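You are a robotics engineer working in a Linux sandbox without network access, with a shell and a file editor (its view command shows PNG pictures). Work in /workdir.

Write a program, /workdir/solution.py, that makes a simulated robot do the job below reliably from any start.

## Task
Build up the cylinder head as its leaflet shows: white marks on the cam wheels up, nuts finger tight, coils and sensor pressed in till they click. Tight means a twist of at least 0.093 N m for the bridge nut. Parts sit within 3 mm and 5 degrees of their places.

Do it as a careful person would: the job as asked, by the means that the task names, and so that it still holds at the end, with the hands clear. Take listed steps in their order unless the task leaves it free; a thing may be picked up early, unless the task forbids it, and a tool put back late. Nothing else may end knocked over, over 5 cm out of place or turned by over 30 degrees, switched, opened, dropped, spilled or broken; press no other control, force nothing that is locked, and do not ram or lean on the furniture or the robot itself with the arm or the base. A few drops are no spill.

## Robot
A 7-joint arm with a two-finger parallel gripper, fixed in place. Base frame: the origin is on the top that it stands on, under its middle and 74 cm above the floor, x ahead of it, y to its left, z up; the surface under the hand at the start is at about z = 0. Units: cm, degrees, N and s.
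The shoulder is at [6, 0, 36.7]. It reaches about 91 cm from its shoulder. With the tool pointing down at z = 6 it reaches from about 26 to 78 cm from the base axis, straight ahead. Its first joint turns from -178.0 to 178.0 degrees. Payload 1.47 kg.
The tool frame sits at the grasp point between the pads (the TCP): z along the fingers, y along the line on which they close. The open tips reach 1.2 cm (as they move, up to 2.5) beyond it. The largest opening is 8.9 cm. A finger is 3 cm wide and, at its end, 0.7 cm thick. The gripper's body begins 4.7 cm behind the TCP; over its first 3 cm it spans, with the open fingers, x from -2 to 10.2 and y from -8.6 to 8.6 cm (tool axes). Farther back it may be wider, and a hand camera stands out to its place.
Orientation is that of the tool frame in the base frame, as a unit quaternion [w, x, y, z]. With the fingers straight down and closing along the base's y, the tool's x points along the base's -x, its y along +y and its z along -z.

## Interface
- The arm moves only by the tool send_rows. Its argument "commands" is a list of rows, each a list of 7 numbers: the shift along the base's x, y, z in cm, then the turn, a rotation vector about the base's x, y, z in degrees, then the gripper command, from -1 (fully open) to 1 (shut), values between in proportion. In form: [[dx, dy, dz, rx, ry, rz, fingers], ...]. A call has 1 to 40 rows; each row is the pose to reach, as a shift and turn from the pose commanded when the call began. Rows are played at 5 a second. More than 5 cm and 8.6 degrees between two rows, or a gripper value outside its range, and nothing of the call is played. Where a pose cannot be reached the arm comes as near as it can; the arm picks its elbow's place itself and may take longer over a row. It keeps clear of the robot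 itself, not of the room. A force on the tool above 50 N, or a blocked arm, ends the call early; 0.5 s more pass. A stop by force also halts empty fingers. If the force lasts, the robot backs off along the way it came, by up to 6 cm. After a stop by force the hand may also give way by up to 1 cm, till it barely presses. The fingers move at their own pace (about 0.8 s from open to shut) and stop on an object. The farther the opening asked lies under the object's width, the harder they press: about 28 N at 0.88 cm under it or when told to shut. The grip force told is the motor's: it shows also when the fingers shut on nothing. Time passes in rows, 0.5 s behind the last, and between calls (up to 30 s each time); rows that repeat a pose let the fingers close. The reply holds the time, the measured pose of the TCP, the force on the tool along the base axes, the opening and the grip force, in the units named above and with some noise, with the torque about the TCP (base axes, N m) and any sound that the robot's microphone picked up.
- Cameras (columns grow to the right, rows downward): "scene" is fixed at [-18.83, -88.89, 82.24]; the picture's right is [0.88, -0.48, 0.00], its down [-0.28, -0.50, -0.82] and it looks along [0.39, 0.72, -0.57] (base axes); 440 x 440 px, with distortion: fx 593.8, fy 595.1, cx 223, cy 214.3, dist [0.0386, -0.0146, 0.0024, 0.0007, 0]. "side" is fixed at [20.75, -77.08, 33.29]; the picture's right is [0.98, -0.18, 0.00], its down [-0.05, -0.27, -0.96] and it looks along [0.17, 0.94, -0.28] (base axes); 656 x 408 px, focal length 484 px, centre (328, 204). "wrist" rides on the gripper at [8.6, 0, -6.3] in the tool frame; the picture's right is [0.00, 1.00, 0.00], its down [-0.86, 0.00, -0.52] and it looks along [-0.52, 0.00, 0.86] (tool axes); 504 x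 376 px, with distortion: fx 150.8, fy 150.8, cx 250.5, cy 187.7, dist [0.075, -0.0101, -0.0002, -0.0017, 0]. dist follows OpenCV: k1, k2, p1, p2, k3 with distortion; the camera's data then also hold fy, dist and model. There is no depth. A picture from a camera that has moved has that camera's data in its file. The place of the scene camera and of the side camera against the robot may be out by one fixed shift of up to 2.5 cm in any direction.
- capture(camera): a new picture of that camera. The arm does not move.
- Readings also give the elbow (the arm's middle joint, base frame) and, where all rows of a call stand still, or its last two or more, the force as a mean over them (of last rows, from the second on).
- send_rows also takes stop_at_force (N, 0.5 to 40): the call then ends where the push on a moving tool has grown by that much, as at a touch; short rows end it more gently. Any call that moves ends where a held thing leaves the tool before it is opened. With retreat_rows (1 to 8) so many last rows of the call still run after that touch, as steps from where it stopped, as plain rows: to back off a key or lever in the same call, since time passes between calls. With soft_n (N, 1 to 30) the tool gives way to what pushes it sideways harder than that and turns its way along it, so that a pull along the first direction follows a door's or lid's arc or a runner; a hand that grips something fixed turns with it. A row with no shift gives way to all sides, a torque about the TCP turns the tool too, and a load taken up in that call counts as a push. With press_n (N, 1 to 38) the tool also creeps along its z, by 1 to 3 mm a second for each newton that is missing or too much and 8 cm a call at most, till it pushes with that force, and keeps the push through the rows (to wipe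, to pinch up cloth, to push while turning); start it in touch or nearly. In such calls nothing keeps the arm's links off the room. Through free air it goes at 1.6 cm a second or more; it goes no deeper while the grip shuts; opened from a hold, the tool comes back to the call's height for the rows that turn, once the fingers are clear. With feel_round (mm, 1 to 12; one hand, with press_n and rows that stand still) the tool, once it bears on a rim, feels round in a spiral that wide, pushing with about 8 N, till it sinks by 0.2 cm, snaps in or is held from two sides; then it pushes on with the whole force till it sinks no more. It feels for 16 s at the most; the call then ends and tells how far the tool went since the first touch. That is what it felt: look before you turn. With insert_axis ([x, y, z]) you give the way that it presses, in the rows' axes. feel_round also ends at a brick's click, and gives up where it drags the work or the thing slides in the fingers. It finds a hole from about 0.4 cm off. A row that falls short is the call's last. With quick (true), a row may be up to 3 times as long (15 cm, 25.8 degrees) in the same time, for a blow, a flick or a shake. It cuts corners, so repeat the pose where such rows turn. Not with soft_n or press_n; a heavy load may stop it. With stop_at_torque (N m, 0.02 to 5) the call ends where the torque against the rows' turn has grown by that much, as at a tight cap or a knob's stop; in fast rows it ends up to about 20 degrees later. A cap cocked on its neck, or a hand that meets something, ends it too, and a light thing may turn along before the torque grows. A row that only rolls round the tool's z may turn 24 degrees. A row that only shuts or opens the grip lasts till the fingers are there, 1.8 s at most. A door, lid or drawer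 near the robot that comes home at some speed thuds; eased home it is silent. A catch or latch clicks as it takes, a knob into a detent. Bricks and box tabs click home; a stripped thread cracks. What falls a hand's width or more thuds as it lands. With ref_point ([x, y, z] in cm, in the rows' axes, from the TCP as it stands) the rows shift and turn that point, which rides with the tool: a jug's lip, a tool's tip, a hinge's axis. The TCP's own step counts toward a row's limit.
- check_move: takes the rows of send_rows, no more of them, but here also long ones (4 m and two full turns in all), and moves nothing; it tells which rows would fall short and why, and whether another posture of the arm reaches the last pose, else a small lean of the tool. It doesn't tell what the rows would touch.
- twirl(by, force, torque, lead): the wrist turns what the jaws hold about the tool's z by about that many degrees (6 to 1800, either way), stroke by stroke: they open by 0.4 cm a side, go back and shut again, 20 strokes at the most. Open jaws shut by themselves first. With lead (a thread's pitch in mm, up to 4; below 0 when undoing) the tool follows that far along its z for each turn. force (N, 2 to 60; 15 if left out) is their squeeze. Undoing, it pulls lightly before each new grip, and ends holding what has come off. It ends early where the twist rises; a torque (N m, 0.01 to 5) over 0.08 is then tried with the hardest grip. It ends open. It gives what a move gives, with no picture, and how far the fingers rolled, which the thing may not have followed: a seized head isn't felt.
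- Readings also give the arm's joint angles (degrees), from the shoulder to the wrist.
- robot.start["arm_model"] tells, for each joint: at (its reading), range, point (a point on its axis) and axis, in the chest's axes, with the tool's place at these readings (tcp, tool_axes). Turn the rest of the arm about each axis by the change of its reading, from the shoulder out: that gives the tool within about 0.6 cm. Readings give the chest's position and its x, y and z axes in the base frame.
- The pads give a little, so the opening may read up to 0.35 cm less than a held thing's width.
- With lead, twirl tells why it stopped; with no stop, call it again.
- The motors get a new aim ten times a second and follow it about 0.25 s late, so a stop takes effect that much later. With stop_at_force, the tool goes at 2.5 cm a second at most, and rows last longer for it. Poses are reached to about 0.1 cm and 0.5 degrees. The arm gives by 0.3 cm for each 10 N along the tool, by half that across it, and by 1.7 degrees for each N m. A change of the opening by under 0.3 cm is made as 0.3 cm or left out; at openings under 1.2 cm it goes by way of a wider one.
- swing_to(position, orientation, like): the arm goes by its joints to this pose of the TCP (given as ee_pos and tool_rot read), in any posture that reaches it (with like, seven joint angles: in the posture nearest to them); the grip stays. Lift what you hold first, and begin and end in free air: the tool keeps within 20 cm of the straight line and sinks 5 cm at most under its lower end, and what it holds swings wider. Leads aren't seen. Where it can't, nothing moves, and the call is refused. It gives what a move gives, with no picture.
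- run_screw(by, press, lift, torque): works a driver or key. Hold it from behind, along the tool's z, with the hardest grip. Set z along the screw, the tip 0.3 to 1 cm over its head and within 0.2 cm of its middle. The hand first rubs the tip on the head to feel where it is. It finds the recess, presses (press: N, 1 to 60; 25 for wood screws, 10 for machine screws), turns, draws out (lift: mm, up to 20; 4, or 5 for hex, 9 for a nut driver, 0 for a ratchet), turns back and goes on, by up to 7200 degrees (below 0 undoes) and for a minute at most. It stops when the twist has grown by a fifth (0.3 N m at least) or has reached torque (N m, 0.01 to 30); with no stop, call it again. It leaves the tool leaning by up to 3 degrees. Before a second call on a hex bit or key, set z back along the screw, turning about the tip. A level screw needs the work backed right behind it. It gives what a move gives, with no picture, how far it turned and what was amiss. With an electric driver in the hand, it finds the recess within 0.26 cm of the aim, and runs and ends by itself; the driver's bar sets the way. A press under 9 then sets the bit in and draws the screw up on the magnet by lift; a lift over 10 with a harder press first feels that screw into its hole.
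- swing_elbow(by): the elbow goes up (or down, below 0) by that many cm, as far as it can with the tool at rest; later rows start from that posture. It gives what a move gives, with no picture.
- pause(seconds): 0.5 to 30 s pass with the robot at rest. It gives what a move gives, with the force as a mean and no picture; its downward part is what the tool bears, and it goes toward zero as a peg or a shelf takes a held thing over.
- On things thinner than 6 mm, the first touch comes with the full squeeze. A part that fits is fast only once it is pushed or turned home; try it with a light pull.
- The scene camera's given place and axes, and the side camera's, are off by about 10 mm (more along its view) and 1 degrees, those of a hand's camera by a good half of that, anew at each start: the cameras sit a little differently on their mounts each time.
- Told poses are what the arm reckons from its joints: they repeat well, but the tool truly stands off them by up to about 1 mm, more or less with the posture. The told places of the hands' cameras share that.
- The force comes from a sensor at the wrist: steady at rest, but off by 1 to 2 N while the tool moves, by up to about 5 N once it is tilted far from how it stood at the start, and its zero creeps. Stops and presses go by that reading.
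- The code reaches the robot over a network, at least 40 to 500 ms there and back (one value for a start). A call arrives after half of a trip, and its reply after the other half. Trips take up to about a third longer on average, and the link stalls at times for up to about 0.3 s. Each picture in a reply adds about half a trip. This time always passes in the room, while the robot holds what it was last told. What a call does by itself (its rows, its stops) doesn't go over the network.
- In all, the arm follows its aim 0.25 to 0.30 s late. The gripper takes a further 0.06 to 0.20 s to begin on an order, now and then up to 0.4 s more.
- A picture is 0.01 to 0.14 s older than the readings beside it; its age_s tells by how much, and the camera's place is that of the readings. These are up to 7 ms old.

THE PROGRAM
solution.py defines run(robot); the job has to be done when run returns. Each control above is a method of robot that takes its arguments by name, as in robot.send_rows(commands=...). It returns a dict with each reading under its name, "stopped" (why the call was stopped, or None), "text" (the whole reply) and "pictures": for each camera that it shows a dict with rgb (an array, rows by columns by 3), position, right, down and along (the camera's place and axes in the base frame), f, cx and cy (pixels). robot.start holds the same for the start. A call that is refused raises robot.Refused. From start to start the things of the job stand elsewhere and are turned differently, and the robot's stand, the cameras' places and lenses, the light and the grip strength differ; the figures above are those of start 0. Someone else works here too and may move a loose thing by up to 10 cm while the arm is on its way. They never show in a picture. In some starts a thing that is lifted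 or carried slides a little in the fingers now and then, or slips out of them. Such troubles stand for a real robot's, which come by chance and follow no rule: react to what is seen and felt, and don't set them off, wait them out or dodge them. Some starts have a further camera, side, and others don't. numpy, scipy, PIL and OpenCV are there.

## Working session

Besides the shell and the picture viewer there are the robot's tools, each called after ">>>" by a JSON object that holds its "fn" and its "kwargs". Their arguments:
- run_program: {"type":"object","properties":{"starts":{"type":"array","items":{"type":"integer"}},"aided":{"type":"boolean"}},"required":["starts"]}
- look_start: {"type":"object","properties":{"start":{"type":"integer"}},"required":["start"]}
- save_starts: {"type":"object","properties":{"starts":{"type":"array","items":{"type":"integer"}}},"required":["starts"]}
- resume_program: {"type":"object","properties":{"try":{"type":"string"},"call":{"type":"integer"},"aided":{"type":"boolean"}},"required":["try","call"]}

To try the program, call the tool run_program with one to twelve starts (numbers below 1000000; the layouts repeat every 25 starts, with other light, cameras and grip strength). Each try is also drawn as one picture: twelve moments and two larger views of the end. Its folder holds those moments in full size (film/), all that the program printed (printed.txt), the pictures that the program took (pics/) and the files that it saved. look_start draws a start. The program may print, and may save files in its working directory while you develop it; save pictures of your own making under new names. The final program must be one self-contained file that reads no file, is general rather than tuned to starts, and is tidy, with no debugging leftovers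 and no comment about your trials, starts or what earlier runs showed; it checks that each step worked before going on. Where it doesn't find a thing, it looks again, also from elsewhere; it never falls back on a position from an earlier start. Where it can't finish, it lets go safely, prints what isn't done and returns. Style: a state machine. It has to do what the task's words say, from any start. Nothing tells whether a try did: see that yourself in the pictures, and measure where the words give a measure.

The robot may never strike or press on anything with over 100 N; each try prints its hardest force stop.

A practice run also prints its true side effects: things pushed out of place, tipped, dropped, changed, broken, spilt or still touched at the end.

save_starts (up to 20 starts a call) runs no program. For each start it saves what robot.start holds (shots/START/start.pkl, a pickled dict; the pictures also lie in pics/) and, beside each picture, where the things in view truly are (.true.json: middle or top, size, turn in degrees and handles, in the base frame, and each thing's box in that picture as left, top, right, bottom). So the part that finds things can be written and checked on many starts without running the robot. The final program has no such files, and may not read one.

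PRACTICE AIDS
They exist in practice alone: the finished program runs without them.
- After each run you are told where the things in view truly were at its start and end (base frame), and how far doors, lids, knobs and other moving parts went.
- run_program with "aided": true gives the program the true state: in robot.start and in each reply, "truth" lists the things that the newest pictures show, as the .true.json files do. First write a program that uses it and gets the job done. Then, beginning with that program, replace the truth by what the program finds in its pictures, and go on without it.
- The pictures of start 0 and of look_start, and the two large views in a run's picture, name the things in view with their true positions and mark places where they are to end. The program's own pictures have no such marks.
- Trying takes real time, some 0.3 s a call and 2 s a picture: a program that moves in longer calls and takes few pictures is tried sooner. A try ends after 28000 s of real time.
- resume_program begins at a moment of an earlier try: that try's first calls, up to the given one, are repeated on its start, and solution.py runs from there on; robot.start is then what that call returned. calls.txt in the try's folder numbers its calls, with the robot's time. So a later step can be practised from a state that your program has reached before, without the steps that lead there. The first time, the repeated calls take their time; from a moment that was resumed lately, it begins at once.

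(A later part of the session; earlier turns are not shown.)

```bash
cd /workdir && cat src/30_things.py src/40_view.py
```

```text
# ---------------------------------------------------------------------------------------------------------
# The things on the bench
# ---------------------------------------------------------------------------------------------------------

Colour = Enum("Colour", "BENCH PINE GREY DULL DARK WHITE RED BLUE GREEN ORANGE")


@dataclass
class Mark:
    """Points, in a thing's frame, that show a colour in every picture or, if not `present`, never do.

    `share` is the part of them that can be seen at a time.
    """
    colour: Colour
    points: np.ndarray
    present: bool = True
    share: float = 1.0


@dataclass(eq=False)
class Rest:
    """A way to stand or lie, how far height, roll and pitch may differ from it, and how high a holder encloses it."""
    pose: np.ndarray
    slack: tuple = (0.0, 0.0, 0.0)
    enclosed: float = 0.0


@dataclass(eq=False)
class Kind:
    """What a thing is like. `outlines` are the edges that show in pictures, `grain` the size of its marks.

    The first of its `rests` is the way that it is put down on the bench.
    """
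    name: str
    solids: list
    outlines: list
    marks: list
    grain: float
    rests: tuple = (Rest(np.eye(4)),)

    @cached_property
    def balls(self):
        return balls_of(self.solids)

    @cached_property
    def middle(self):
        return (self.balls[:, :3].min(0) + self.balls[:, :3].max(0)) / 2

    @cached_property
    def size(self):
        """How far it reaches from its middle."""
        return np.max(length(self.balls[:, :3] - self.middle) + self.balls[:, 3])

    @cached_property
    def is_round(self):
        return all(solid.round and length(solid.pose[:2, 3]) < 1e-6 for solid in self.solids)


@dataclass(eq=False)
class Thing:
    kind: Kind
    pose: np.ndarray
    rest: Rest = None
    score: float = 0.0

    @property
    def solids(self):
        return placed(self.kind.solids, self.pose)

    @property
    def middle(self):
        return apply(self.pose, self.kind.middle)


BOTH = np.array([-1.0, 1.0])


def frame_points(x, y, z, step):
    """Points on a level rectangle round the z axis."""
    return np.r_[lattice(spread(-x, x, step), BOTH * y, z), lattice(BOTH * x, spread(-y, y, step)[1:-1], z)]


def lying(height, pitch=0.0):
    """The pose of a round part whose z axis lies along the bench, its origin at that height."""
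    return shift(0, 0, height) @ turn(Y, 90.0 - pitch)


# The head's frame: origin on the bench under the deck's middle, x toward the sensor's boss, y toward "EX".
BORES = lattice([-6.1, -2.3, 2.3, 6.1], BOTH * 4.2, 7.0)
WELLS = lattice(BOTH * 4.2, 0, 7.0)
STUDS = lattice(BOTH * 9.6, BOTH * 6.63, 12.5)
BOSS = np.array([12.9, 0.0, 8.2])


def head_kind():
    deck = box((-10.55, 10.55), (-7.85, 7.85), (0, 7))
    walls = [box(BOTH + end * 9.57, ys, (7, 9.6)) for end in BOTH for ys in ((-7.75, -5.43), (-3, 3), (5.43, 7.75))]
    saddles = [box(BOTH + end * 9.57, (-7, 7), (7, 8.4)) for end in BOTH]
    studs = [cylinder(0.37, (9.6, z), x, y) for x, y, z in STUDS]
    boss = cylinder(1.6, (4.5, BOSS[2]), BOSS[0])
    flanks = [box((-11, 11), (-7.85, 7.85), (0, 6.6)), box((-7.5, 7.5), (-9.6, 9.6), (1.5, 5.5))]
    holes = ([circle(1.43, z, x, y) for x, y, z in BORES] + [circle(1.05, z, x, y) for x, y, z in WELLS]
             + [circle(radius, 7, 0, y) for y in BOTH * 6.45 for radius in (1.07, 0.6)]
             + [circle(radius, BOSS[2], BOSS[0]) for radius in (1.6, 0.93)])
    marks = [Mark(Colour.GREY, np.r_[lattice(0, 0, 4), frame_points(9.3, 6.5, 4, 5)]),
             Mark(Colour.GREY, np.r_[frame_points(12.5, 10.5, 7, 6), frame_points(6, 4, 12, 6)], False),
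             Mark(Colour.GREY, np.r_[frame_points(9.6, 7, 6.5, 4), lattice(BOTH * 9.6, [-6.6, 0, 6.6], 9)]),
             Mark(Colour.GREY, lattice([12.3, 13.5], BOTH * 0.6, 7.5))]
    return Kind("cylinder head", [deck, *walls, *saddles, *studs, boss, *flanks], walls + studs + holes, marks, 1.5)


def leaflet_kind():
    """Its frame: origin at the middle of its foot, x toward the reader."""
    lean = turn(Y, -30.0)
    sheet = box((-0.3, 0), (-21, 21), (0, 30.3)).at(lean)
    marks = [Mark(Colour.WHITE, apply(lean, lattice(0, [0, -18, -9, 9, 18], [2, 14, 27]))),
             Mark(Colour.BENCH, np.r_[lattice(2.5, spread(-20, 20, 5)), lattice([-2, -6], BOTH * 24)]),
             Mark(Colour.WHITE, apply(lean, lattice(0, spread(-19.5, 19.5, 5), 1.2)))]
    prop = [box((-20, -6), (-21, 21), (0, 9)), box((-20, -11), (-21, 21), (9, 18))]
    return Kind("leaflet", [sheet, *prop], [sheet], marks, 2.0)


def slab_kind(name, x, y, z):
    slab = box((-x, x), (-y, y), (0, z))
    marks = [Mark(Colour.PINE, np.r_[lattice(0, 0, z / 2), frame_points(x - 0.9, y - 0.9, z - 0.3, 4)]),
             Mark(Colour.PINE, lattice(spread(-x, x, 4), BOTH * (y + 1.5), z), False),
             Mark(Colour.PINE, lattice(BOTH * (x + 1.5), spread(-y, y, 3), z), False)]
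    return Kind(name, [slab], [slab], marks, 1.2)


def rack_kind():
    spine = box((-9.5, 9.5), (-2.05, 2.05), (0, 0.8))
    bars = [box(BOTH * 0.8 + end * 9.57, ys, (0, z)) for end in BOTH
            for ys, z in (((-7, 7), 2.7), ((-7, -5.9), 4), ((-3.3, 3.3), 4), ((5.9, 7), 4))]
    outlines = [spine] + [box(BOTH * 0.8 + end * 9.57, (-7, 7), (0, 4)) for end in BOTH]
    marks = [Mark(Colour.PINE, lattice([0, -6, -3, 3, 6], [0, -1.2, 1.2], 0.6)),
             Mark(Colour.PINE, lattice(BOTH * 9.57, [-6.4, -2.2, 0, 2.2, 6.4], 3.2)),
             Mark(Colour.PINE, np.r_[lattice(spread(-6, 6, 3), BOTH * 3.5, 0.8), frame_points(12, 9, 3, 6)], False)]
    return Kind("camshaft rack", [spine, *bars], outlines, marks, 1.0)


def tappet_kind():
    body = cylinder(1.4, (0, 2.6))
    marks = [Mark(Colour.GREY, np.r_[lattice(0, 0, 2.6), ring(0.95, 2.6, 6)]), Mark(Colour.GREY, ring(2.1, 2.6), False)]
    return Kind("tappet", [body], [circle(1.4, 2.5), circle(1.15, 2.6)], marks, 0.5, (Rest(shift()), Rest(shift(z=1.0), enclosed=1.5)))


def camshaft_kind(name, colour):
    """Its frame: x along the shaft from the wheel to the tail, z toward the white mark."""
    lobes = [-4.0, -0.25, 4.4, 8.25]
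    wheel, white_mark = rod(3.1, (-12.05, -11.05)), box((-12.7, -11.0), (-0.3, 0.3), (1.5, 3.15))
    shaft = ([rod(1.6, BOTH * 0.15 + x) for x in (-8.9, -6.1)] + [rod(1.5, BOTH * 0.65 + x) for x in lobes]
             + [rod(1.18, (-8.9, -6.1)), rod(1.18, (10.55, 12.7)), rod(1.02, (-11.1, 10.6))])
    noses = [rod(0.85, BOTH * 0.65 + x, 1.35 * side) for x, side in zip(lobes, (1, 1, -1, -1))]
    marks = [Mark(colour, apply(shift(-11.55) @ turn(Y, 90.0), np.roll(ring(2.3, 0, 10), -2, 0))),
             Mark(Colour.GREY, lattice(spread(-8, 12, 2))),
             Mark(Colour.GREY, np.r_[lattice([-2.1, 2.1, 6.3, 11], BOTH * 2.2), lattice(14.2, [-1, 0, 1])], False)]
    rests = [Rest(shift(z=2.3) @ turn(Y, 4.5), (0.3, 10, 2)), Rest(shift(z=4.0), (0.3, 10, 2)),
             Rest(shift(z=4.2) @ turn(Y, -5.0), (1.5, 10, 7))]
    return Kind(name, [wheel, *shaft, *noses], [wheel, white_mark, *shaft, *noses], marks, 0.8, rests)


def bridge_kind():
    parts = [box((-5.55, 5.55), (-0.98, 0.98), (0, 2.15))] + [cylinder(1.03, (0, 2.05), end * 6.63) for end in BOTH]
    holes = [circle(0.43, 2.05, end * 6.63) for end in BOTH]
    marks = [Mark(Colour.GREY, lattice([0, -1.8, 1.8, -3.6, 3.6, -5.4, 5.4], 0, 1.8)),
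             Mark(Colour.GREY, lattice(spread(-6, 6, 3), BOTH * 2.2, 2.1), False),
             Mark(Colour.GREY, lattice(BOTH * 7.1, BOTH * 0.4, 1.9)),
             Mark(Colour.GREY, lattice(BOTH * 8.8, [-1, 0, 1], 2.1), False)]
    return Kind("bridge", parts, parts + holes, marks, 0.8)


def nut_kind():
    parts = [cylinder(0.8, (0, 0.25)), cylinder(0.68, (0.25, 1.35))]
    marks = [Mark(Colour.DARK, np.r_[lattice(0, 0, 0.65), ring(0.35, 0.65, 4)]), Mark(Colour.DARK, ring(1.6, 0.9), False),
             Mark(Colour.GREY, ring(1.8, 0.9), False)]
    return Kind("nut", parts, [*parts, circle(0.4, 1.35)], marks, 0.4)


def coil_kind():
    """Its frame, like the sensor's: origin at the tip, z along the body."""
    parts = [cylinder(1.0, (0, 2.6)), cylinder(1.0, (2.6, 9.75)), cylinder(1.43, (9.75, 12.45)), cylinder(0.8, (12.45, 13.6)),
             cylinder(1.5, (10.1, 10.78))]
    marks = [Mark(Colour.DULL, lattice(0, 0, [11.7, 0.7, 1.3, 1.9]), share=0.8),
             Mark(Colour.ORANGE, ring(1.45, 10.45, 12), share=0.25),
             Mark(Colour.GREY, lattice(0, 0, [*spread(3.5, 9, 1.2), 11.7, 12.9]), share=0.55),
             Mark(Colour.GREY, lattice(0, BOTH * 2.1, [1, 4, 7]), False)]
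    rests = [Rest(lying(0.95, 3.3), (0.5, 0, 6)), Rest(shift()), Rest(shift(z=1.0), (0.6, 1, 1), 3.6)]
    return Kind("coil", parts, parts, marks, 0.7, rests)


def sensor_kind():
    parts = [cylinder(0.8, (0, 2.4)), cylinder(1.3, (2.4, 4.3)), cylinder(0.8, (4.3, 5.5)), cylinder(0.85, (1.53, 1.88))]
    marks = [Mark(Colour.GREEN, np.r_[lattice(0, 0, [3.4, 4.8]), ring(0.7, 3.4, 4)]), Mark(Colour.GREY, lattice(0, 0, [0.4, 0.8])),
             Mark(Colour.GREEN, np.r_[lattice(0, 0, [0.3, 6.6]), lattice(0, BOTH * 2.1, 3.4)], False)]
    rests = [Rest(lying(1.3), (0.2, 0, 8)), Rest(lying(2.6), (0.5, 0, 12)), Rest(shift()), Rest(shift(z=1.2), (0.3, 1, 1), 3.6)]
    return Kind("sensor", parts, parts, marks, 0.5, rests)


HEAD, LEAFLET, RACK = head_kind(), leaflet_kind(), rack_kind()
TRAY, BOARD = slab_kind("tappet tray", 12.0, 5.8, 1.5), slab_kind("coil board", 10.5, 3.4, 3.6)
INLET_CAM, EXHAUST_CAM = camshaft_kind("inlet camshaft", Colour.BLUE), camshaft_kind("exhaust camshaft", Colour.RED)
TAPPET, BRIDGE, NUT, COIL, SENSOR = tappet_kind(), bridge_kind(), nut_kind(), coil_kind(), sensor_kind()

# How many there are of each loose thing, in the order of looking for them, and the score from which a find counts.
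STOCK = {TRAY: (1, 0.5), BOARD: (1, 0.5), RACK: (1, 0.45), INLET_CAM: (1, 0.45), EXHAUST_CAM: (1, 0.45), SENSOR: (1, 0.47),
         COIL: (2, 0.5), BRIDGE: (2, 0.62), TAPPET: (8, 0.52), NUT: (4, 0.66)}


@dataclass(eq=False)
class Seat:
    """A part's place in the head's frame.

    The part can first touch the head `entry` above that pose, and is let go when it is at most `release` above it.
    """
    kind: Kind
    pose: np.ndarray
    entry: float
    release: float = 0.0

    @property
    def clicks(self):
        return self.kind in (COIL, SENSOR)


SEATS = ([Seat(TAPPET, shift(x, y, 5.4), 1.6, 0.6) for x, y, _ in BORES]
         + [Seat(INLET_CAM, shift(-2.07, -4.2, 9.6), 1.8), Seat(EXHAUST_CAM, shift(-2.07, 4.2, 9.6), 1.8)]
         + [Seat(BRIDGE, shift(x, 0, 9.6) @ turn(Z, 90.0), 2.9) for x in BOTH * 9.6]
         + [Seat(NUT, shift(x, y, 11.7), 0.8, 0.8) for x, y, _ in STUDS[[0, 3, 1, 2]]]
         + [Seat(COIL, shift(x, y, 2.7), 4.3, 0.3) for x, y, _ in WELLS] + [Seat(SENSOR, shift(BOSS[0], 0, 5.8), 2.4, 0.5)])


# ---------------------------------------------------------------------------------------------------------
# Pictures of the wrist camera
# ---------------------------------------------------------------------------------------------------------

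BENCH_COLOUR = np.array([1.27, 1.0, 0.79])


@dataclass
class Camera:
    """The wrist camera's told place on the tool, what that is off by, and the gains that take out its colour cast."""
    mount: np.ndarray
    correction: np.ndarray = field(default_factory=shift)
    gains: np.ndarray = field(default_factory=lambda: np.ones(3))

    def balance(self, views):
        colours = np.concatenate([view.rgb[:210:2, 100:400:2].reshape(-1, 3) for view in views]).astype(float)
        self.gains = np.ones(3)
        for _ in range(2):
            red, _, blue = (colours * self.gains).T
            bench = np.median(colours[(red - blue) / (red + blue + 10) > 0.15], 0)
            self.gains = BENCH_COLOUR * bench[1] / bench


def camera_pose(picture):
    pose = shift(*picture["position"])
    pose[:3, :3] = Rotation.from_matrix(np.array([picture[axis] for axis in ("right", "down", "along")]).T).as_matrix()
    return pose


def sample(image, pixels):
    flat = pixels.reshape(-1, 2).astype(np.float32)
    rows = np.resize(flat, (len(flat) // 1024 + 1, 1024, 2))
    values = cv2.remap(image, rows, None, cv2.INTER_LINEAR, borderMode=cv2.BORDER_REPLICATE)
    return values.reshape(-1, *image.shape[2:])[:len(flat)].reshape(pixels.shape[:-1] + image.shape[2:])


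def ramp(values, low, high):
    return np.clip((values - low) / (high - low), 0, 1)


def colour_maps(rgb, gains):
    """For each Colour, how surely each pixel shows it (0 to 255)."""
    red, green, blue = np.moveaxis(np.minimum(rgb * gains, 255 * gains.min()).astype(np.float32), -1, 0)
    red = np.where(rgb[..., 0] > 248, np.maximum(red, 1.75 * green - 0.75 * blue), red)
    warmth, redness = (red - blue) / (red + blue + 16), (red - green) / (red + green + 16)
    greenness, yellowness = (green - np.maximum(red, blue)) / (green + 16), (green - blue) / (red + 16)
    wooden = ramp(warmth, 0.07, 0.13) * ramp(warmth, 0.5, 0.4)
    pine_hue = ramp(cv2.blur(red - green, (3, 3)) / cv2.blur(red - blue, (3, 3)).clip(1), 0.52, 0.47)
    bare = wooden * (1 - pine_hue)
    level = np.median(green[bare > 0.7]) if (bare > 0.7).sum() > 2000 else 100.0
    nearby = (cv2.blur(bare * green, (31, 31)) + 0.03 * level) / (cv2.blur(bare, (31, 31)) + 0.03)
    pine = wooden * pine_hue * ramp(green / level, 0.6, 0.9)
    grey = ramp(warmth, 0.12, 0.06) * ramp(warmth, -0.3, -0.2) * ramp(greenness, 0.2, 0.1)
    maps = {Colour.BENCH: wooden - pine, Colour.PINE: pine, Colour.GREY: grey,
            Colour.DARK: ramp(red / nearby, 0.85, 0.55),
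            Colour.DULL: grey * ramp(green / nearby, 1.15, 0.8),
            Colour.WHITE: grey * ramp(green / level, 1.1, 1.45),
            Colour.RED: ramp(redness, 0.25, 0.38) * ramp(yellowness, 0.2, 0.12),
            Colour.BLUE: ramp(warmth, -0.15, -0.28), Colour.GREEN: ramp(greenness, 0.08, 0.18),
            Colour.ORANGE: ramp(warmth, 0.26, 0.36) * ramp(redness, 0.13, 0.18) * ramp(red / nearby, 0.6, 0.9)}
    return {colour: (255 * shown).astype(np.uint8) for colour, shown in maps.items()}


@lru_cache(maxsize=None)
def pixel_rays(size, focal, centre, lens):
    """Unit rays, in the camera's frame, through every second pixel."""
    rows, columns = product(np.arange(0.5, size[0], 2), np.arange(0.5, size[1], 2))
    matrix = np.array([[focal[0], 0, centre[0]], [0, focal[1], centre[1]], [0, 0, 1]])
    flat = cv2.undistortPoints(np.stack([columns, rows], -1)[:, None], matrix, np.array(lens))[:, 0]
    return unit(np.c_[flat, np.ones(len(flat))])


class View:
    """One picture, with the place that it was taken from and the hand that shows in it."""

    def __init__(self, picture, camera, gap):
        self.camera, self.rgb, self.told = camera, np.asarray(picture["rgb"]), camera_pose(picture)
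        self.focal = np.array([picture["f"], picture.get("fy", picture["f"])])
        self.centre = np.array([picture["cx"], picture["cy"]])
        self.lens = np.array(picture.get("dist", np.zeros(5)), float)
        self.tool = self.told @ inverse(camera.mount)
        self.hand = placed(finger_solids(round(gap, 1)) + PALM[:1], self.tool)

    @property
    def pose(self):
        return self.told @ self.camera.correction

    @property
    def eye(self):
        return self.pose[:3, 3]

    def local(self, points):
        return (points - self.eye) @ self.pose[:3, :3]

    def pixels(self, local):
        """Where points of the camera's frame show; those out of its sight land far outside the picture."""
        x, y = np.moveaxis(local[..., :2] / np.maximum(local[..., 2:], 1e-3), -1, 0)
        k1, k2, p1, p2, k3 = self.lens
        square = np.minimum(x * x + y * y, 4.5)
        radial = 1 + square * (k1 + square * (k2 + square * k3))
        bent = [x * radial + 2 * p1 * x * y + p2 * (square + 2 * x * x), y * radial + 2 * p2 * x * y + p1 * (square + 2 * y * y)]
        return np.where(square[..., None] < 4.5, np.stack(bent, -1) * self.focal + self.centre, -99.0)

    def inside(self, pixels, border=2):
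        return ((pixels >= border) & (pixels < np.array(self.rgb.shape[1::-1]) - 1 - border)).all(-1)

    def sees(self, points, solids=()):
        return self.inside(self.pixels(self.local(points))) & ~hidden(self.eye, points, [*self.hand, *solids])

    @cached_property
    def colours(self):
        return colour_maps(self.rgb, self.camera.gains)

    def depths(self, solids):
        """For every second pixel, how far away the nearest of the solids is."""
        rays = pixel_rays(*(tuple(v) for v in (self.rgb.shape[:2], self.focal, self.centre, self.lens))) @ self.pose[:3, :3].T
        depths = np.full(len(rays), np.inf)
        for solid in solids:
            way = solid.pose[:3, 3] - self.eye
            beside = way @ way - solid.half @ solid.half
            near = np.flatnonzero(rays @ way > np.sqrt(beside)) if beside > 0 else slice(None)
            depths[near] = np.minimum(depths[near], solid.entry(self.eye, rays[near]))
        return depths.reshape((self.rgb.shape[0] + 1) // 2, -1).astype(np.float32)
```

```bash
cd /workdir && cat src/50_fit.py src/55_search.py
```

```text
# ---------------------------------------------------------------------------------------------------------
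# Measuring a thing's pose by its edges
# ---------------------------------------------------------------------------------------------------------

EDGE_STEP = 0.5
CLEAR_EDGE = 0.07


def nudge(values):
    """The pose that shifts by the first three values and turns by the last three."""
    return moved(turn(values[..., 3:]), values[..., :3])


def edges_in_sight(view, thing, blockers):
    """Points on those of the thing's edges that the view shows, and the edges' directions, in the thing's frame."""
    kind, eye = thing.kind, apply(inverse(thing.pose), view.eye)
    points, ways = (np.concatenate(both) for both in zip(*[solid.edges(eye, 0.55 * kind.grain) for solid in kind.outlines]))
    shown = np.flatnonzero(view.sees(apply(thing.pose, points), blockers))
    shown = shown[~hidden(eye, points[shown], [solid.grown(-0.02) for solid in kind.solids])]
    return points[shown], ways[shown]


def edge_profiles(view, pose, points, ways, frame, span):
    """For each edge point: the picture's contrast across that edge, to `span` pixels either way, and the
    pixels by which the point moves across it for nudges of the thing (in `frame`) and of the camera."""
    points, ways, axes = apply(pose, points), ways @ pose[:3, :3].T, view.pose[:3, :3]
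    local = view.local(points)
    pixels = view.pixels(local)
    slope = np.stack([(view.pixels(local + 0.01 * axis) - pixels) / 0.01 for axis in np.eye(3)], -1)
    along = unit(np.einsum("nij,nj->ni", slope, ways @ axes))
    across = along[:, ::-1] * [1, -1]
    offsets = np.arange(-span - EDGE_STEP, span + 1.5 * EDGE_STEP, EDGE_STEP)
    spots = (pixels[:, None, None] + offsets[:, None, None] * across[:, None, None]
             + np.array([-1.0, 0, 1])[:, None] * along[:, None, None])
    colours = sample(view.rgb, spots).mean(2)
    contrast = length(colours[:, 2:] - colours[:, :-2]) / (colours[:, 1:-1].mean((1, 2))[:, None] + 40) / np.sqrt(3)
    pull = np.einsum("ni,nij->nj", across, slope)
    push = pull @ axes.T @ frame[:3, :3]
    levers = apply(inverse(frame), points)
    return contrast, np.c_[push, np.radians(np.cross(levers, push)), -pull, -np.radians(np.cross(local, pull))]


def best_nudge(contrast, motion, span):
    """The nudge, in units of its reach, that lays most edge points on contrast: a search that narrows down."""
    strength = contrast ** 2 / (contrast ** 2 + CLEAR_EDGE ** 2)
    strength = (strength - strength.mean(1, keepdims=True)).astype(np.float32)
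    random = np.random.default_rng(0)
    best = np.zeros((1, motion.shape[1]))
    for width, blur in ((0.55, 2.0), (0.25, 1.5), (0.12, 1.0), (0.05, 0.7), (0.02, 0.7)):
        tries = np.r_[best, np.clip(best[random.integers(len(best), size=400)]
                                    + width * random.normal(size=(400, motion.shape[1])), -1.2, 1.2)]
        columns = np.clip(np.rint((tries @ motion.T + span) / EDGE_STEP), 0, strength.shape[1] - 1).astype(int)
        scores = cv2.GaussianBlur(strength, (9, 1), blur)[np.arange(len(strength)), columns].mean(1)
        best = tries[np.argsort(0.01 * np.sum(tries ** 2, 1) - scores)[:8]]
    return best[0]


def nearest_edges(contrast, span):
    """For each profile, the offset in pixels of the clear edge nearest its middle, and how clear that is (0 to 1)."""
    before, middle, after = contrast[:, :-2], contrast[:, 1:-1], contrast[:, 2:]
    offsets = np.arange(1, contrast.shape[1] - 1) * EDGE_STEP - span
    offsets = offsets + EDGE_STEP * 0.5 * (after - before) / np.maximum(2 * middle - before - after, 1e-6)
    strength = np.where((middle >= before) & (middle > after), middle ** 2 / (middle ** 2 + CLEAR_EDGE ** 2), 0)
    chosen = np.arange(len(contrast)), np.argmax(strength / (1 + (offsets / 1.2) ** 2), 1)
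    return np.clip(offsets[chosen], -span, span), strength[chosen]


def fit_edges(thing, views, reach, frame=None, blockers=(), camera_reach=np.zeros(6)):
    """Moves the thing, and the camera's correction, until the thing's edges lie on those in the views.

    `reach` tells how far the thing may be off along and about the axes of `frame` (by default the base axes at
    its middle). Returns the share of its edges that are then found, or None if too little of it is in sight.
    """
    frame = shift(*thing.middle) if frame is None else frame
    reach, camera = np.r_[reach, camera_reach].astype(float), views[0].camera
    free, done = reach > 0, np.zeros(12)
    for turn_number, span in enumerate((10, 2.5, 2.5, 2.5, 2.5)):
        if turn_number < 2:
            seen = [(view, edges_in_sight(view, thing, blockers)) for view in views]
            if sum(len(points) for _, (points, _) in seen) < 12:
                return None
        profiles = [edge_profiles(view, thing.pose, *edges, frame, span) for view, edges in seen if len(edges[0])]
        contrast, motion = (np.concatenate(both) for both in zip(*profiles))
        motion, step = (motion * reach)[:, free], np.zeros(12)
        offsets, strength = nearest_edges(contrast, span)
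        if span == 10 and free.any():
            thinned = slice(None, None, len(contrast) // 600 + 1)
            step[free] = best_nudge(contrast[thinned], motion[thinned], span)
        elif free.any():
            for _ in range(4):
                weights = strength / (1 + ((offsets - motion @ step[free]) / 0.5) ** 2) / 0.6 ** 2
                step[free] = np.linalg.solve(motion.T * weights @ motion + np.eye(free.sum()),
                                             motion.T * weights @ offsets - done[free])
        done += step
        thing.pose = frame @ nudge((step * reach)[:6]) @ inverse(frame) @ thing.pose
        camera.correction = camera.correction @ nudge((step * reach)[6:])
    return float(np.mean(strength * (np.abs(offsets - motion @ step[free]) < 0.9)))


def pose_as_gripped(thing, views, blockers):
    """A part's pose from the views of the hand's way down to it, the last one with the fingers shut on it."""
    frame = views[-1].tool @ shift(z=1.5)
    fit_edges(thing, views, [0.2, 0.2, 0.25, 0, 0, 0], None, blockers)
    sway = 0.0 if thing.kind.size < 2.5 else 1.5
    fit_edges(thing, views[-1:], [0.1, 0.25, 0, sway, 0, sway], frame, blockers)
    return thing.pose


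def pose_in_fingers(thing, view):
    """A held part's pose. It counts as having slid only where that explains the view clearly better."""
    frame, slid = view.tool @ shift(z=1.5), Thing(thing.kind, thing.pose)
    steady = fit_edges(Thing(thing.kind, thing.pose), [view], [0.05, 0.05, 0, 0, 0, 0], frame) or 0.0
    edges = fit_edges(slid, [view], [0.7, 0.08, 0.7, 1.0, 10.0, 0.5], frame) or 0.0
    return slid.pose if edges > max(steady + 0.25, 0.35) else thing.pose


# ---------------------------------------------------------------------------------------------------------
# Finding things by their colours
# ---------------------------------------------------------------------------------------------------------

class Evidence:
    """What several views together show at points in space, leaving out what known solids hide."""

    def __init__(self, views, solids):
        self.views, self.solids = views, []
        self.depths = [view.depths([solid.grown(0.25) for solid in view.hand]) for view in views]
        self.cover(solids)

    def cover(self, solids):
        self.solids += solids
        grown = [solid.grown(0.25) for solid in solids]
        self.depths = [np.minimum(depths, view.depths(grown)) for view, depths in zip(self.views, self.depths)]

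    def shows(self, colour, points, unseen=0.5):
        """How surely the points show the colour, from 0 to 1."""
        weights = np.full(points.shape[:-1], 6e-5)
        total = unseen * weights
        for view, depths in zip(self.views, self.depths):
            local = view.local(points).astype(np.float32)
            pixels, distance = view.pixels(local), np.sqrt(np.einsum("...i,...i", local, local))
            inside = view.inside(pixels)
            column, row = np.moveaxis((pixels * inside[..., None] + 0.5).astype(np.int32), -1, 0)
            weight = (inside & (distance < depths[row // 2, column // 2])) / distance ** 2
            total, weights = total + weight * view.colours[colour][row, column] / 255, weights + weight
        return total / weights

    def agreement(self, marks, poses):
        """How well the views bear out the marks at each pose, from 0 to 1."""
        scores = np.ones(len(poses))
        for mark in marks:
            shown = self.shows(mark.colour, apply(poses, mark.points), 0.25 * mark.share).mean(-1)
            scores *= np.minimum(shown / mark.share, 1) if mark.present else 1 - shown
        return scores ** (1 / len(marks))


def apart(points, scores, distance, count):
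    """Indices of the best points, no two of them nearer than the distance."""
    left, chosen = np.argsort(-scores), []
    while len(left) and len(chosen) < count:
        chosen.append(left[0])
        left = left[length(points[left] - points[left[0]]) > distance]
    return np.array(chosen, int)


def rough_poses(kind, rest, evidence, area, count):
    """The poses, in one way of resting, that agree best with the views on a coarse grid over the area."""
    anchor = apply(rest.pose, kind.marks[0].points[0])
    spots = area.spots(kind.grain) + anchor[2] * Z
    shown = evidence.shows(kind.marks[0].colour, spots, 0.0)
    spots = spots[np.argsort(-shown)[:min(np.sum(shown > 0.35), 1500)]]
    radius = max(length(apply(rest.pose, mark.points)[:, :2] - anchor[:2]).max() for mark in kind.marks)
    yaws = spread(0, 360, np.degrees(1.6 * kind.grain / radius))[:-1] if radius > 3 else [0.0]
    poses = moved(turn(Z, yaws) @ moved(rest.pose, -anchor), spots[:, None]).reshape(-1, 4, 4)
    scores = np.ones(len(poses))
    for mark in kind.marks:
        thinned = Mark(mark.colour, mark.points[::len(poses) * len(mark.points) // 200000 + 1], mark.present, mark.share)
        scores *= evidence.agreement([thinned], poses) + 0.02
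        kept = np.argsort(-scores)[:max(len(poses) // 4, 3000)]
        poses, scores = poses[kept], scores[kept]
    ends = apply(poses, np.array([mark.points[-1] for mark in kind.marks])).reshape(len(poses), 3 * len(kind.marks))
    return poses[apart(ends, scores, 4 * kind.grain, count)], radius


def level_frame(thing):
    """A frame at the thing's middle: z up, x along the way that the thing lies."""
    axis = thing.pose[:3, 0] if abs(thing.pose[2, 0]) < 0.7 else thing.pose[:3, 2]
    return shift(*thing.middle) @ turn(Z, heading(axis))


def polish(thing, evidence, radius):
    """Moves the thing to where its marks agree best with the views, and tells how well they do."""
    kind, random, frame = thing.kind, np.random.default_rng(0), level_frame(thing)
    reach = np.r_[2 * kind.grain, 2 * kind.grain, thing.rest.slack, np.degrees(3 * kind.grain / radius)]
    best = np.zeros((1, 6))
    for width in (0.45, 0.25, 0.12):
        tries = np.r_[best, np.clip(best[random.integers(len(best), size=120)] + width * random.normal(size=(120, 6)), -1, 1)]
        poses = frame @ nudge(tries * reach) @ inverse(frame) @ thing.pose
        scores = evidence.agreement(kind.marks, poses) - 0.02 * np.mean(tries[:, 2:5] ** 2, 1)
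        best = tries[np.argsort(-scores)[:10]]
    thing.pose = frame @ nudge(best.mean(0) * reach) @ inverse(frame) @ thing.pose
    return scores.max()


def candidates(kind, evidence, area, count):
    """Things of the kind that the views suggest in the area, with their scores, the likeliest first."""
    found = []
    for rest in kind.rests:
        poses, radius = rough_poses(kind, rest, evidence, area, count)
        for thing in [Thing(kind, pose, rest) for pose in poses[evidence.agreement(kind.marks, poses) > 0.35]]:
            found.append((polish(thing, evidence, radius), thing))
    return sorted(found, key=lambda pair: -pair[0])


class Area:
    """A convex part of the bench, given by points that it holds."""

    def __init__(self, points, margin=0.0):
        around = (np.asarray(points)[:, None, :2] + ring(max(margin, 0.01), 0, 16)[:, :2]).reshape(-1, 2)
        self.hull, self.inset = ConvexHull(around), max(-margin, 0.0)

    def depth(self, points):
        """How far inside its border the points lie."""
        return -(points[..., :2] @ self.hull.equations[:, :2].T + self.hull.equations[:, 2]).max(-1) - self.inset

    def spots(self, step):
        low, high = self.hull.min_bound, self.hull.max_bound
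        spots = lattice(spread(low[0], high[0], step), spread(low[1], high[1], step))
        return spots[self.depth(spots) > 0]


def bench_area(evidence):
    """The part of the bench that the views show within the arm's reach."""
    axis = spread(-100, 100, 1.5)
    spots = lattice(axis + SHOULDER[0], axis)
    wooden = (evidence.shows(Colour.BENCH, spots, 0.0) > 0.6) & (length(spots - SHOULDER * X) < 100)
    wooden = cv2.morphologyEx(wooden.reshape(len(axis), -1).astype(np.uint8), cv2.MORPH_OPEN, np.ones((3, 3), np.uint8))
    return Area(spots[wooden.ravel() > 0], -1.0)


def fit_resting(thing, views, blockers, scale=1.0):
    """Fits the edges of a thing that rests on the bench; see fit_edges."""
    grain = scale * thing.kind.grain
    yaw = 0.0 if thing.kind.is_round and thing.pose[2, 2] > 0.9 else np.degrees(2 * grain / thing.kind.size)
    return fit_edges(thing, views, np.r_[grain, grain, thing.rest.slack, yaw], level_frame(thing), blockers)


def overlap(thing, solids):
    """How deep the thing reaches into the solids, apart from the end of it that stands in a holder."""
    centres, radii = apply(thing.pose, thing.kind.balls[:, :3]), thing.kind.balls[:, 3]
    free = centres[:, 2] > thing.rest.enclosed
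    return -clearance(centres[free], radii[free], solids, 0.0)


def find(kind, evidence, area, count=1):
    """Up to `count` things of the kind that both colours and edges bear out; each gets its `score`."""
    likely, found = [], []
    for colours, thing in candidates(kind, evidence, area, count + 3):
        if colours > 0.5 and len(likely) < 2 * count + 4 and overlap(thing, evidence.solids) < 0.9:
            edges = fit_resting(thing, evidence.views, evidence.solids) or 0.0
            thing.score = evidence.agreement(kind.marks, thing.pose[None])[0] * (0.5 + 0.5 * edges)
            likely.append(thing)
    for thing in sorted(likely, key=lambda thing: -thing.score):
        if len(found) < count and all(overlap(thing, other.solids) < 0.4 for other in found):
            found.append(thing)
    return found


def share_showing(colour, points, views, blockers, farthest):
    """The share of the points in sight that show the colour, or None if too few of them are in sight."""
    total, count = 0.0, 0
    for view in views:
        near = points[length(points - view.eye) < farthest]
        seen = near[view.sees(near, [solid.grown(0.4) for solid in blockers])]
        total += np.sum(sample(view.colours[colour], view.pixels(view.local(seen)))) / 255 if len(seen) else 0
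        count += len(seen)
    return total / count if count >= len(points) else None


def is_gone(thing, views, blockers):
    """Whether the views show the bare bench where it is thought to be."""
    for mark in thing.kind.marks:
        own, bench = (share_showing(colour, apply(thing.pose, mark.points), views, blockers, 60 * thing.kind.grain)
                      for colour in (mark.colour, Colour.BENCH))
        if mark.present and own is not None and own < 0.25 * mark.share and bench > 0.6:
            return True
    return False


def calibrate(head, views, blockers):
    """Fits the head and the camera's correction together, and tells what share of the head's edges is found."""
    camera, rough, results = views[0].camera, head.pose, []
    for depth in (0.0, -1.4, 1.4):
        head.pose, camera.correction = rough, shift(z=depth)
        for scale in (1.0, 0.5):
            edges = fit_edges(head, views, scale * np.array([1.2, 1.2, 0, 0, 0, 3]), None, blockers,
                              scale * np.array([0.8, 0.8, 0.9, 1.4, 1.4, 1.4]))
        results.append((edges or 0.0, head.pose, camera.correction))
    _, head.pose, camera.correction = max(results, key=lambda result: result[0])
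    boss = replace(HEAD, outlines=HEAD.outlines[-2:])
    head.pose = max((head.pose, head.pose @ turn(Z, 180.0)),
                    key=lambda pose: fit_edges(Thing(boss, pose), views, np.zeros(6), None, blockers) or 0.0)
    return fit_edges(head, views, [0.3, 0.3, 0, 0, 0, 0.6], None, blockers, [0.2, 0.2, 0.2, 0.4, 0.4, 0.4]) or 0.0
```

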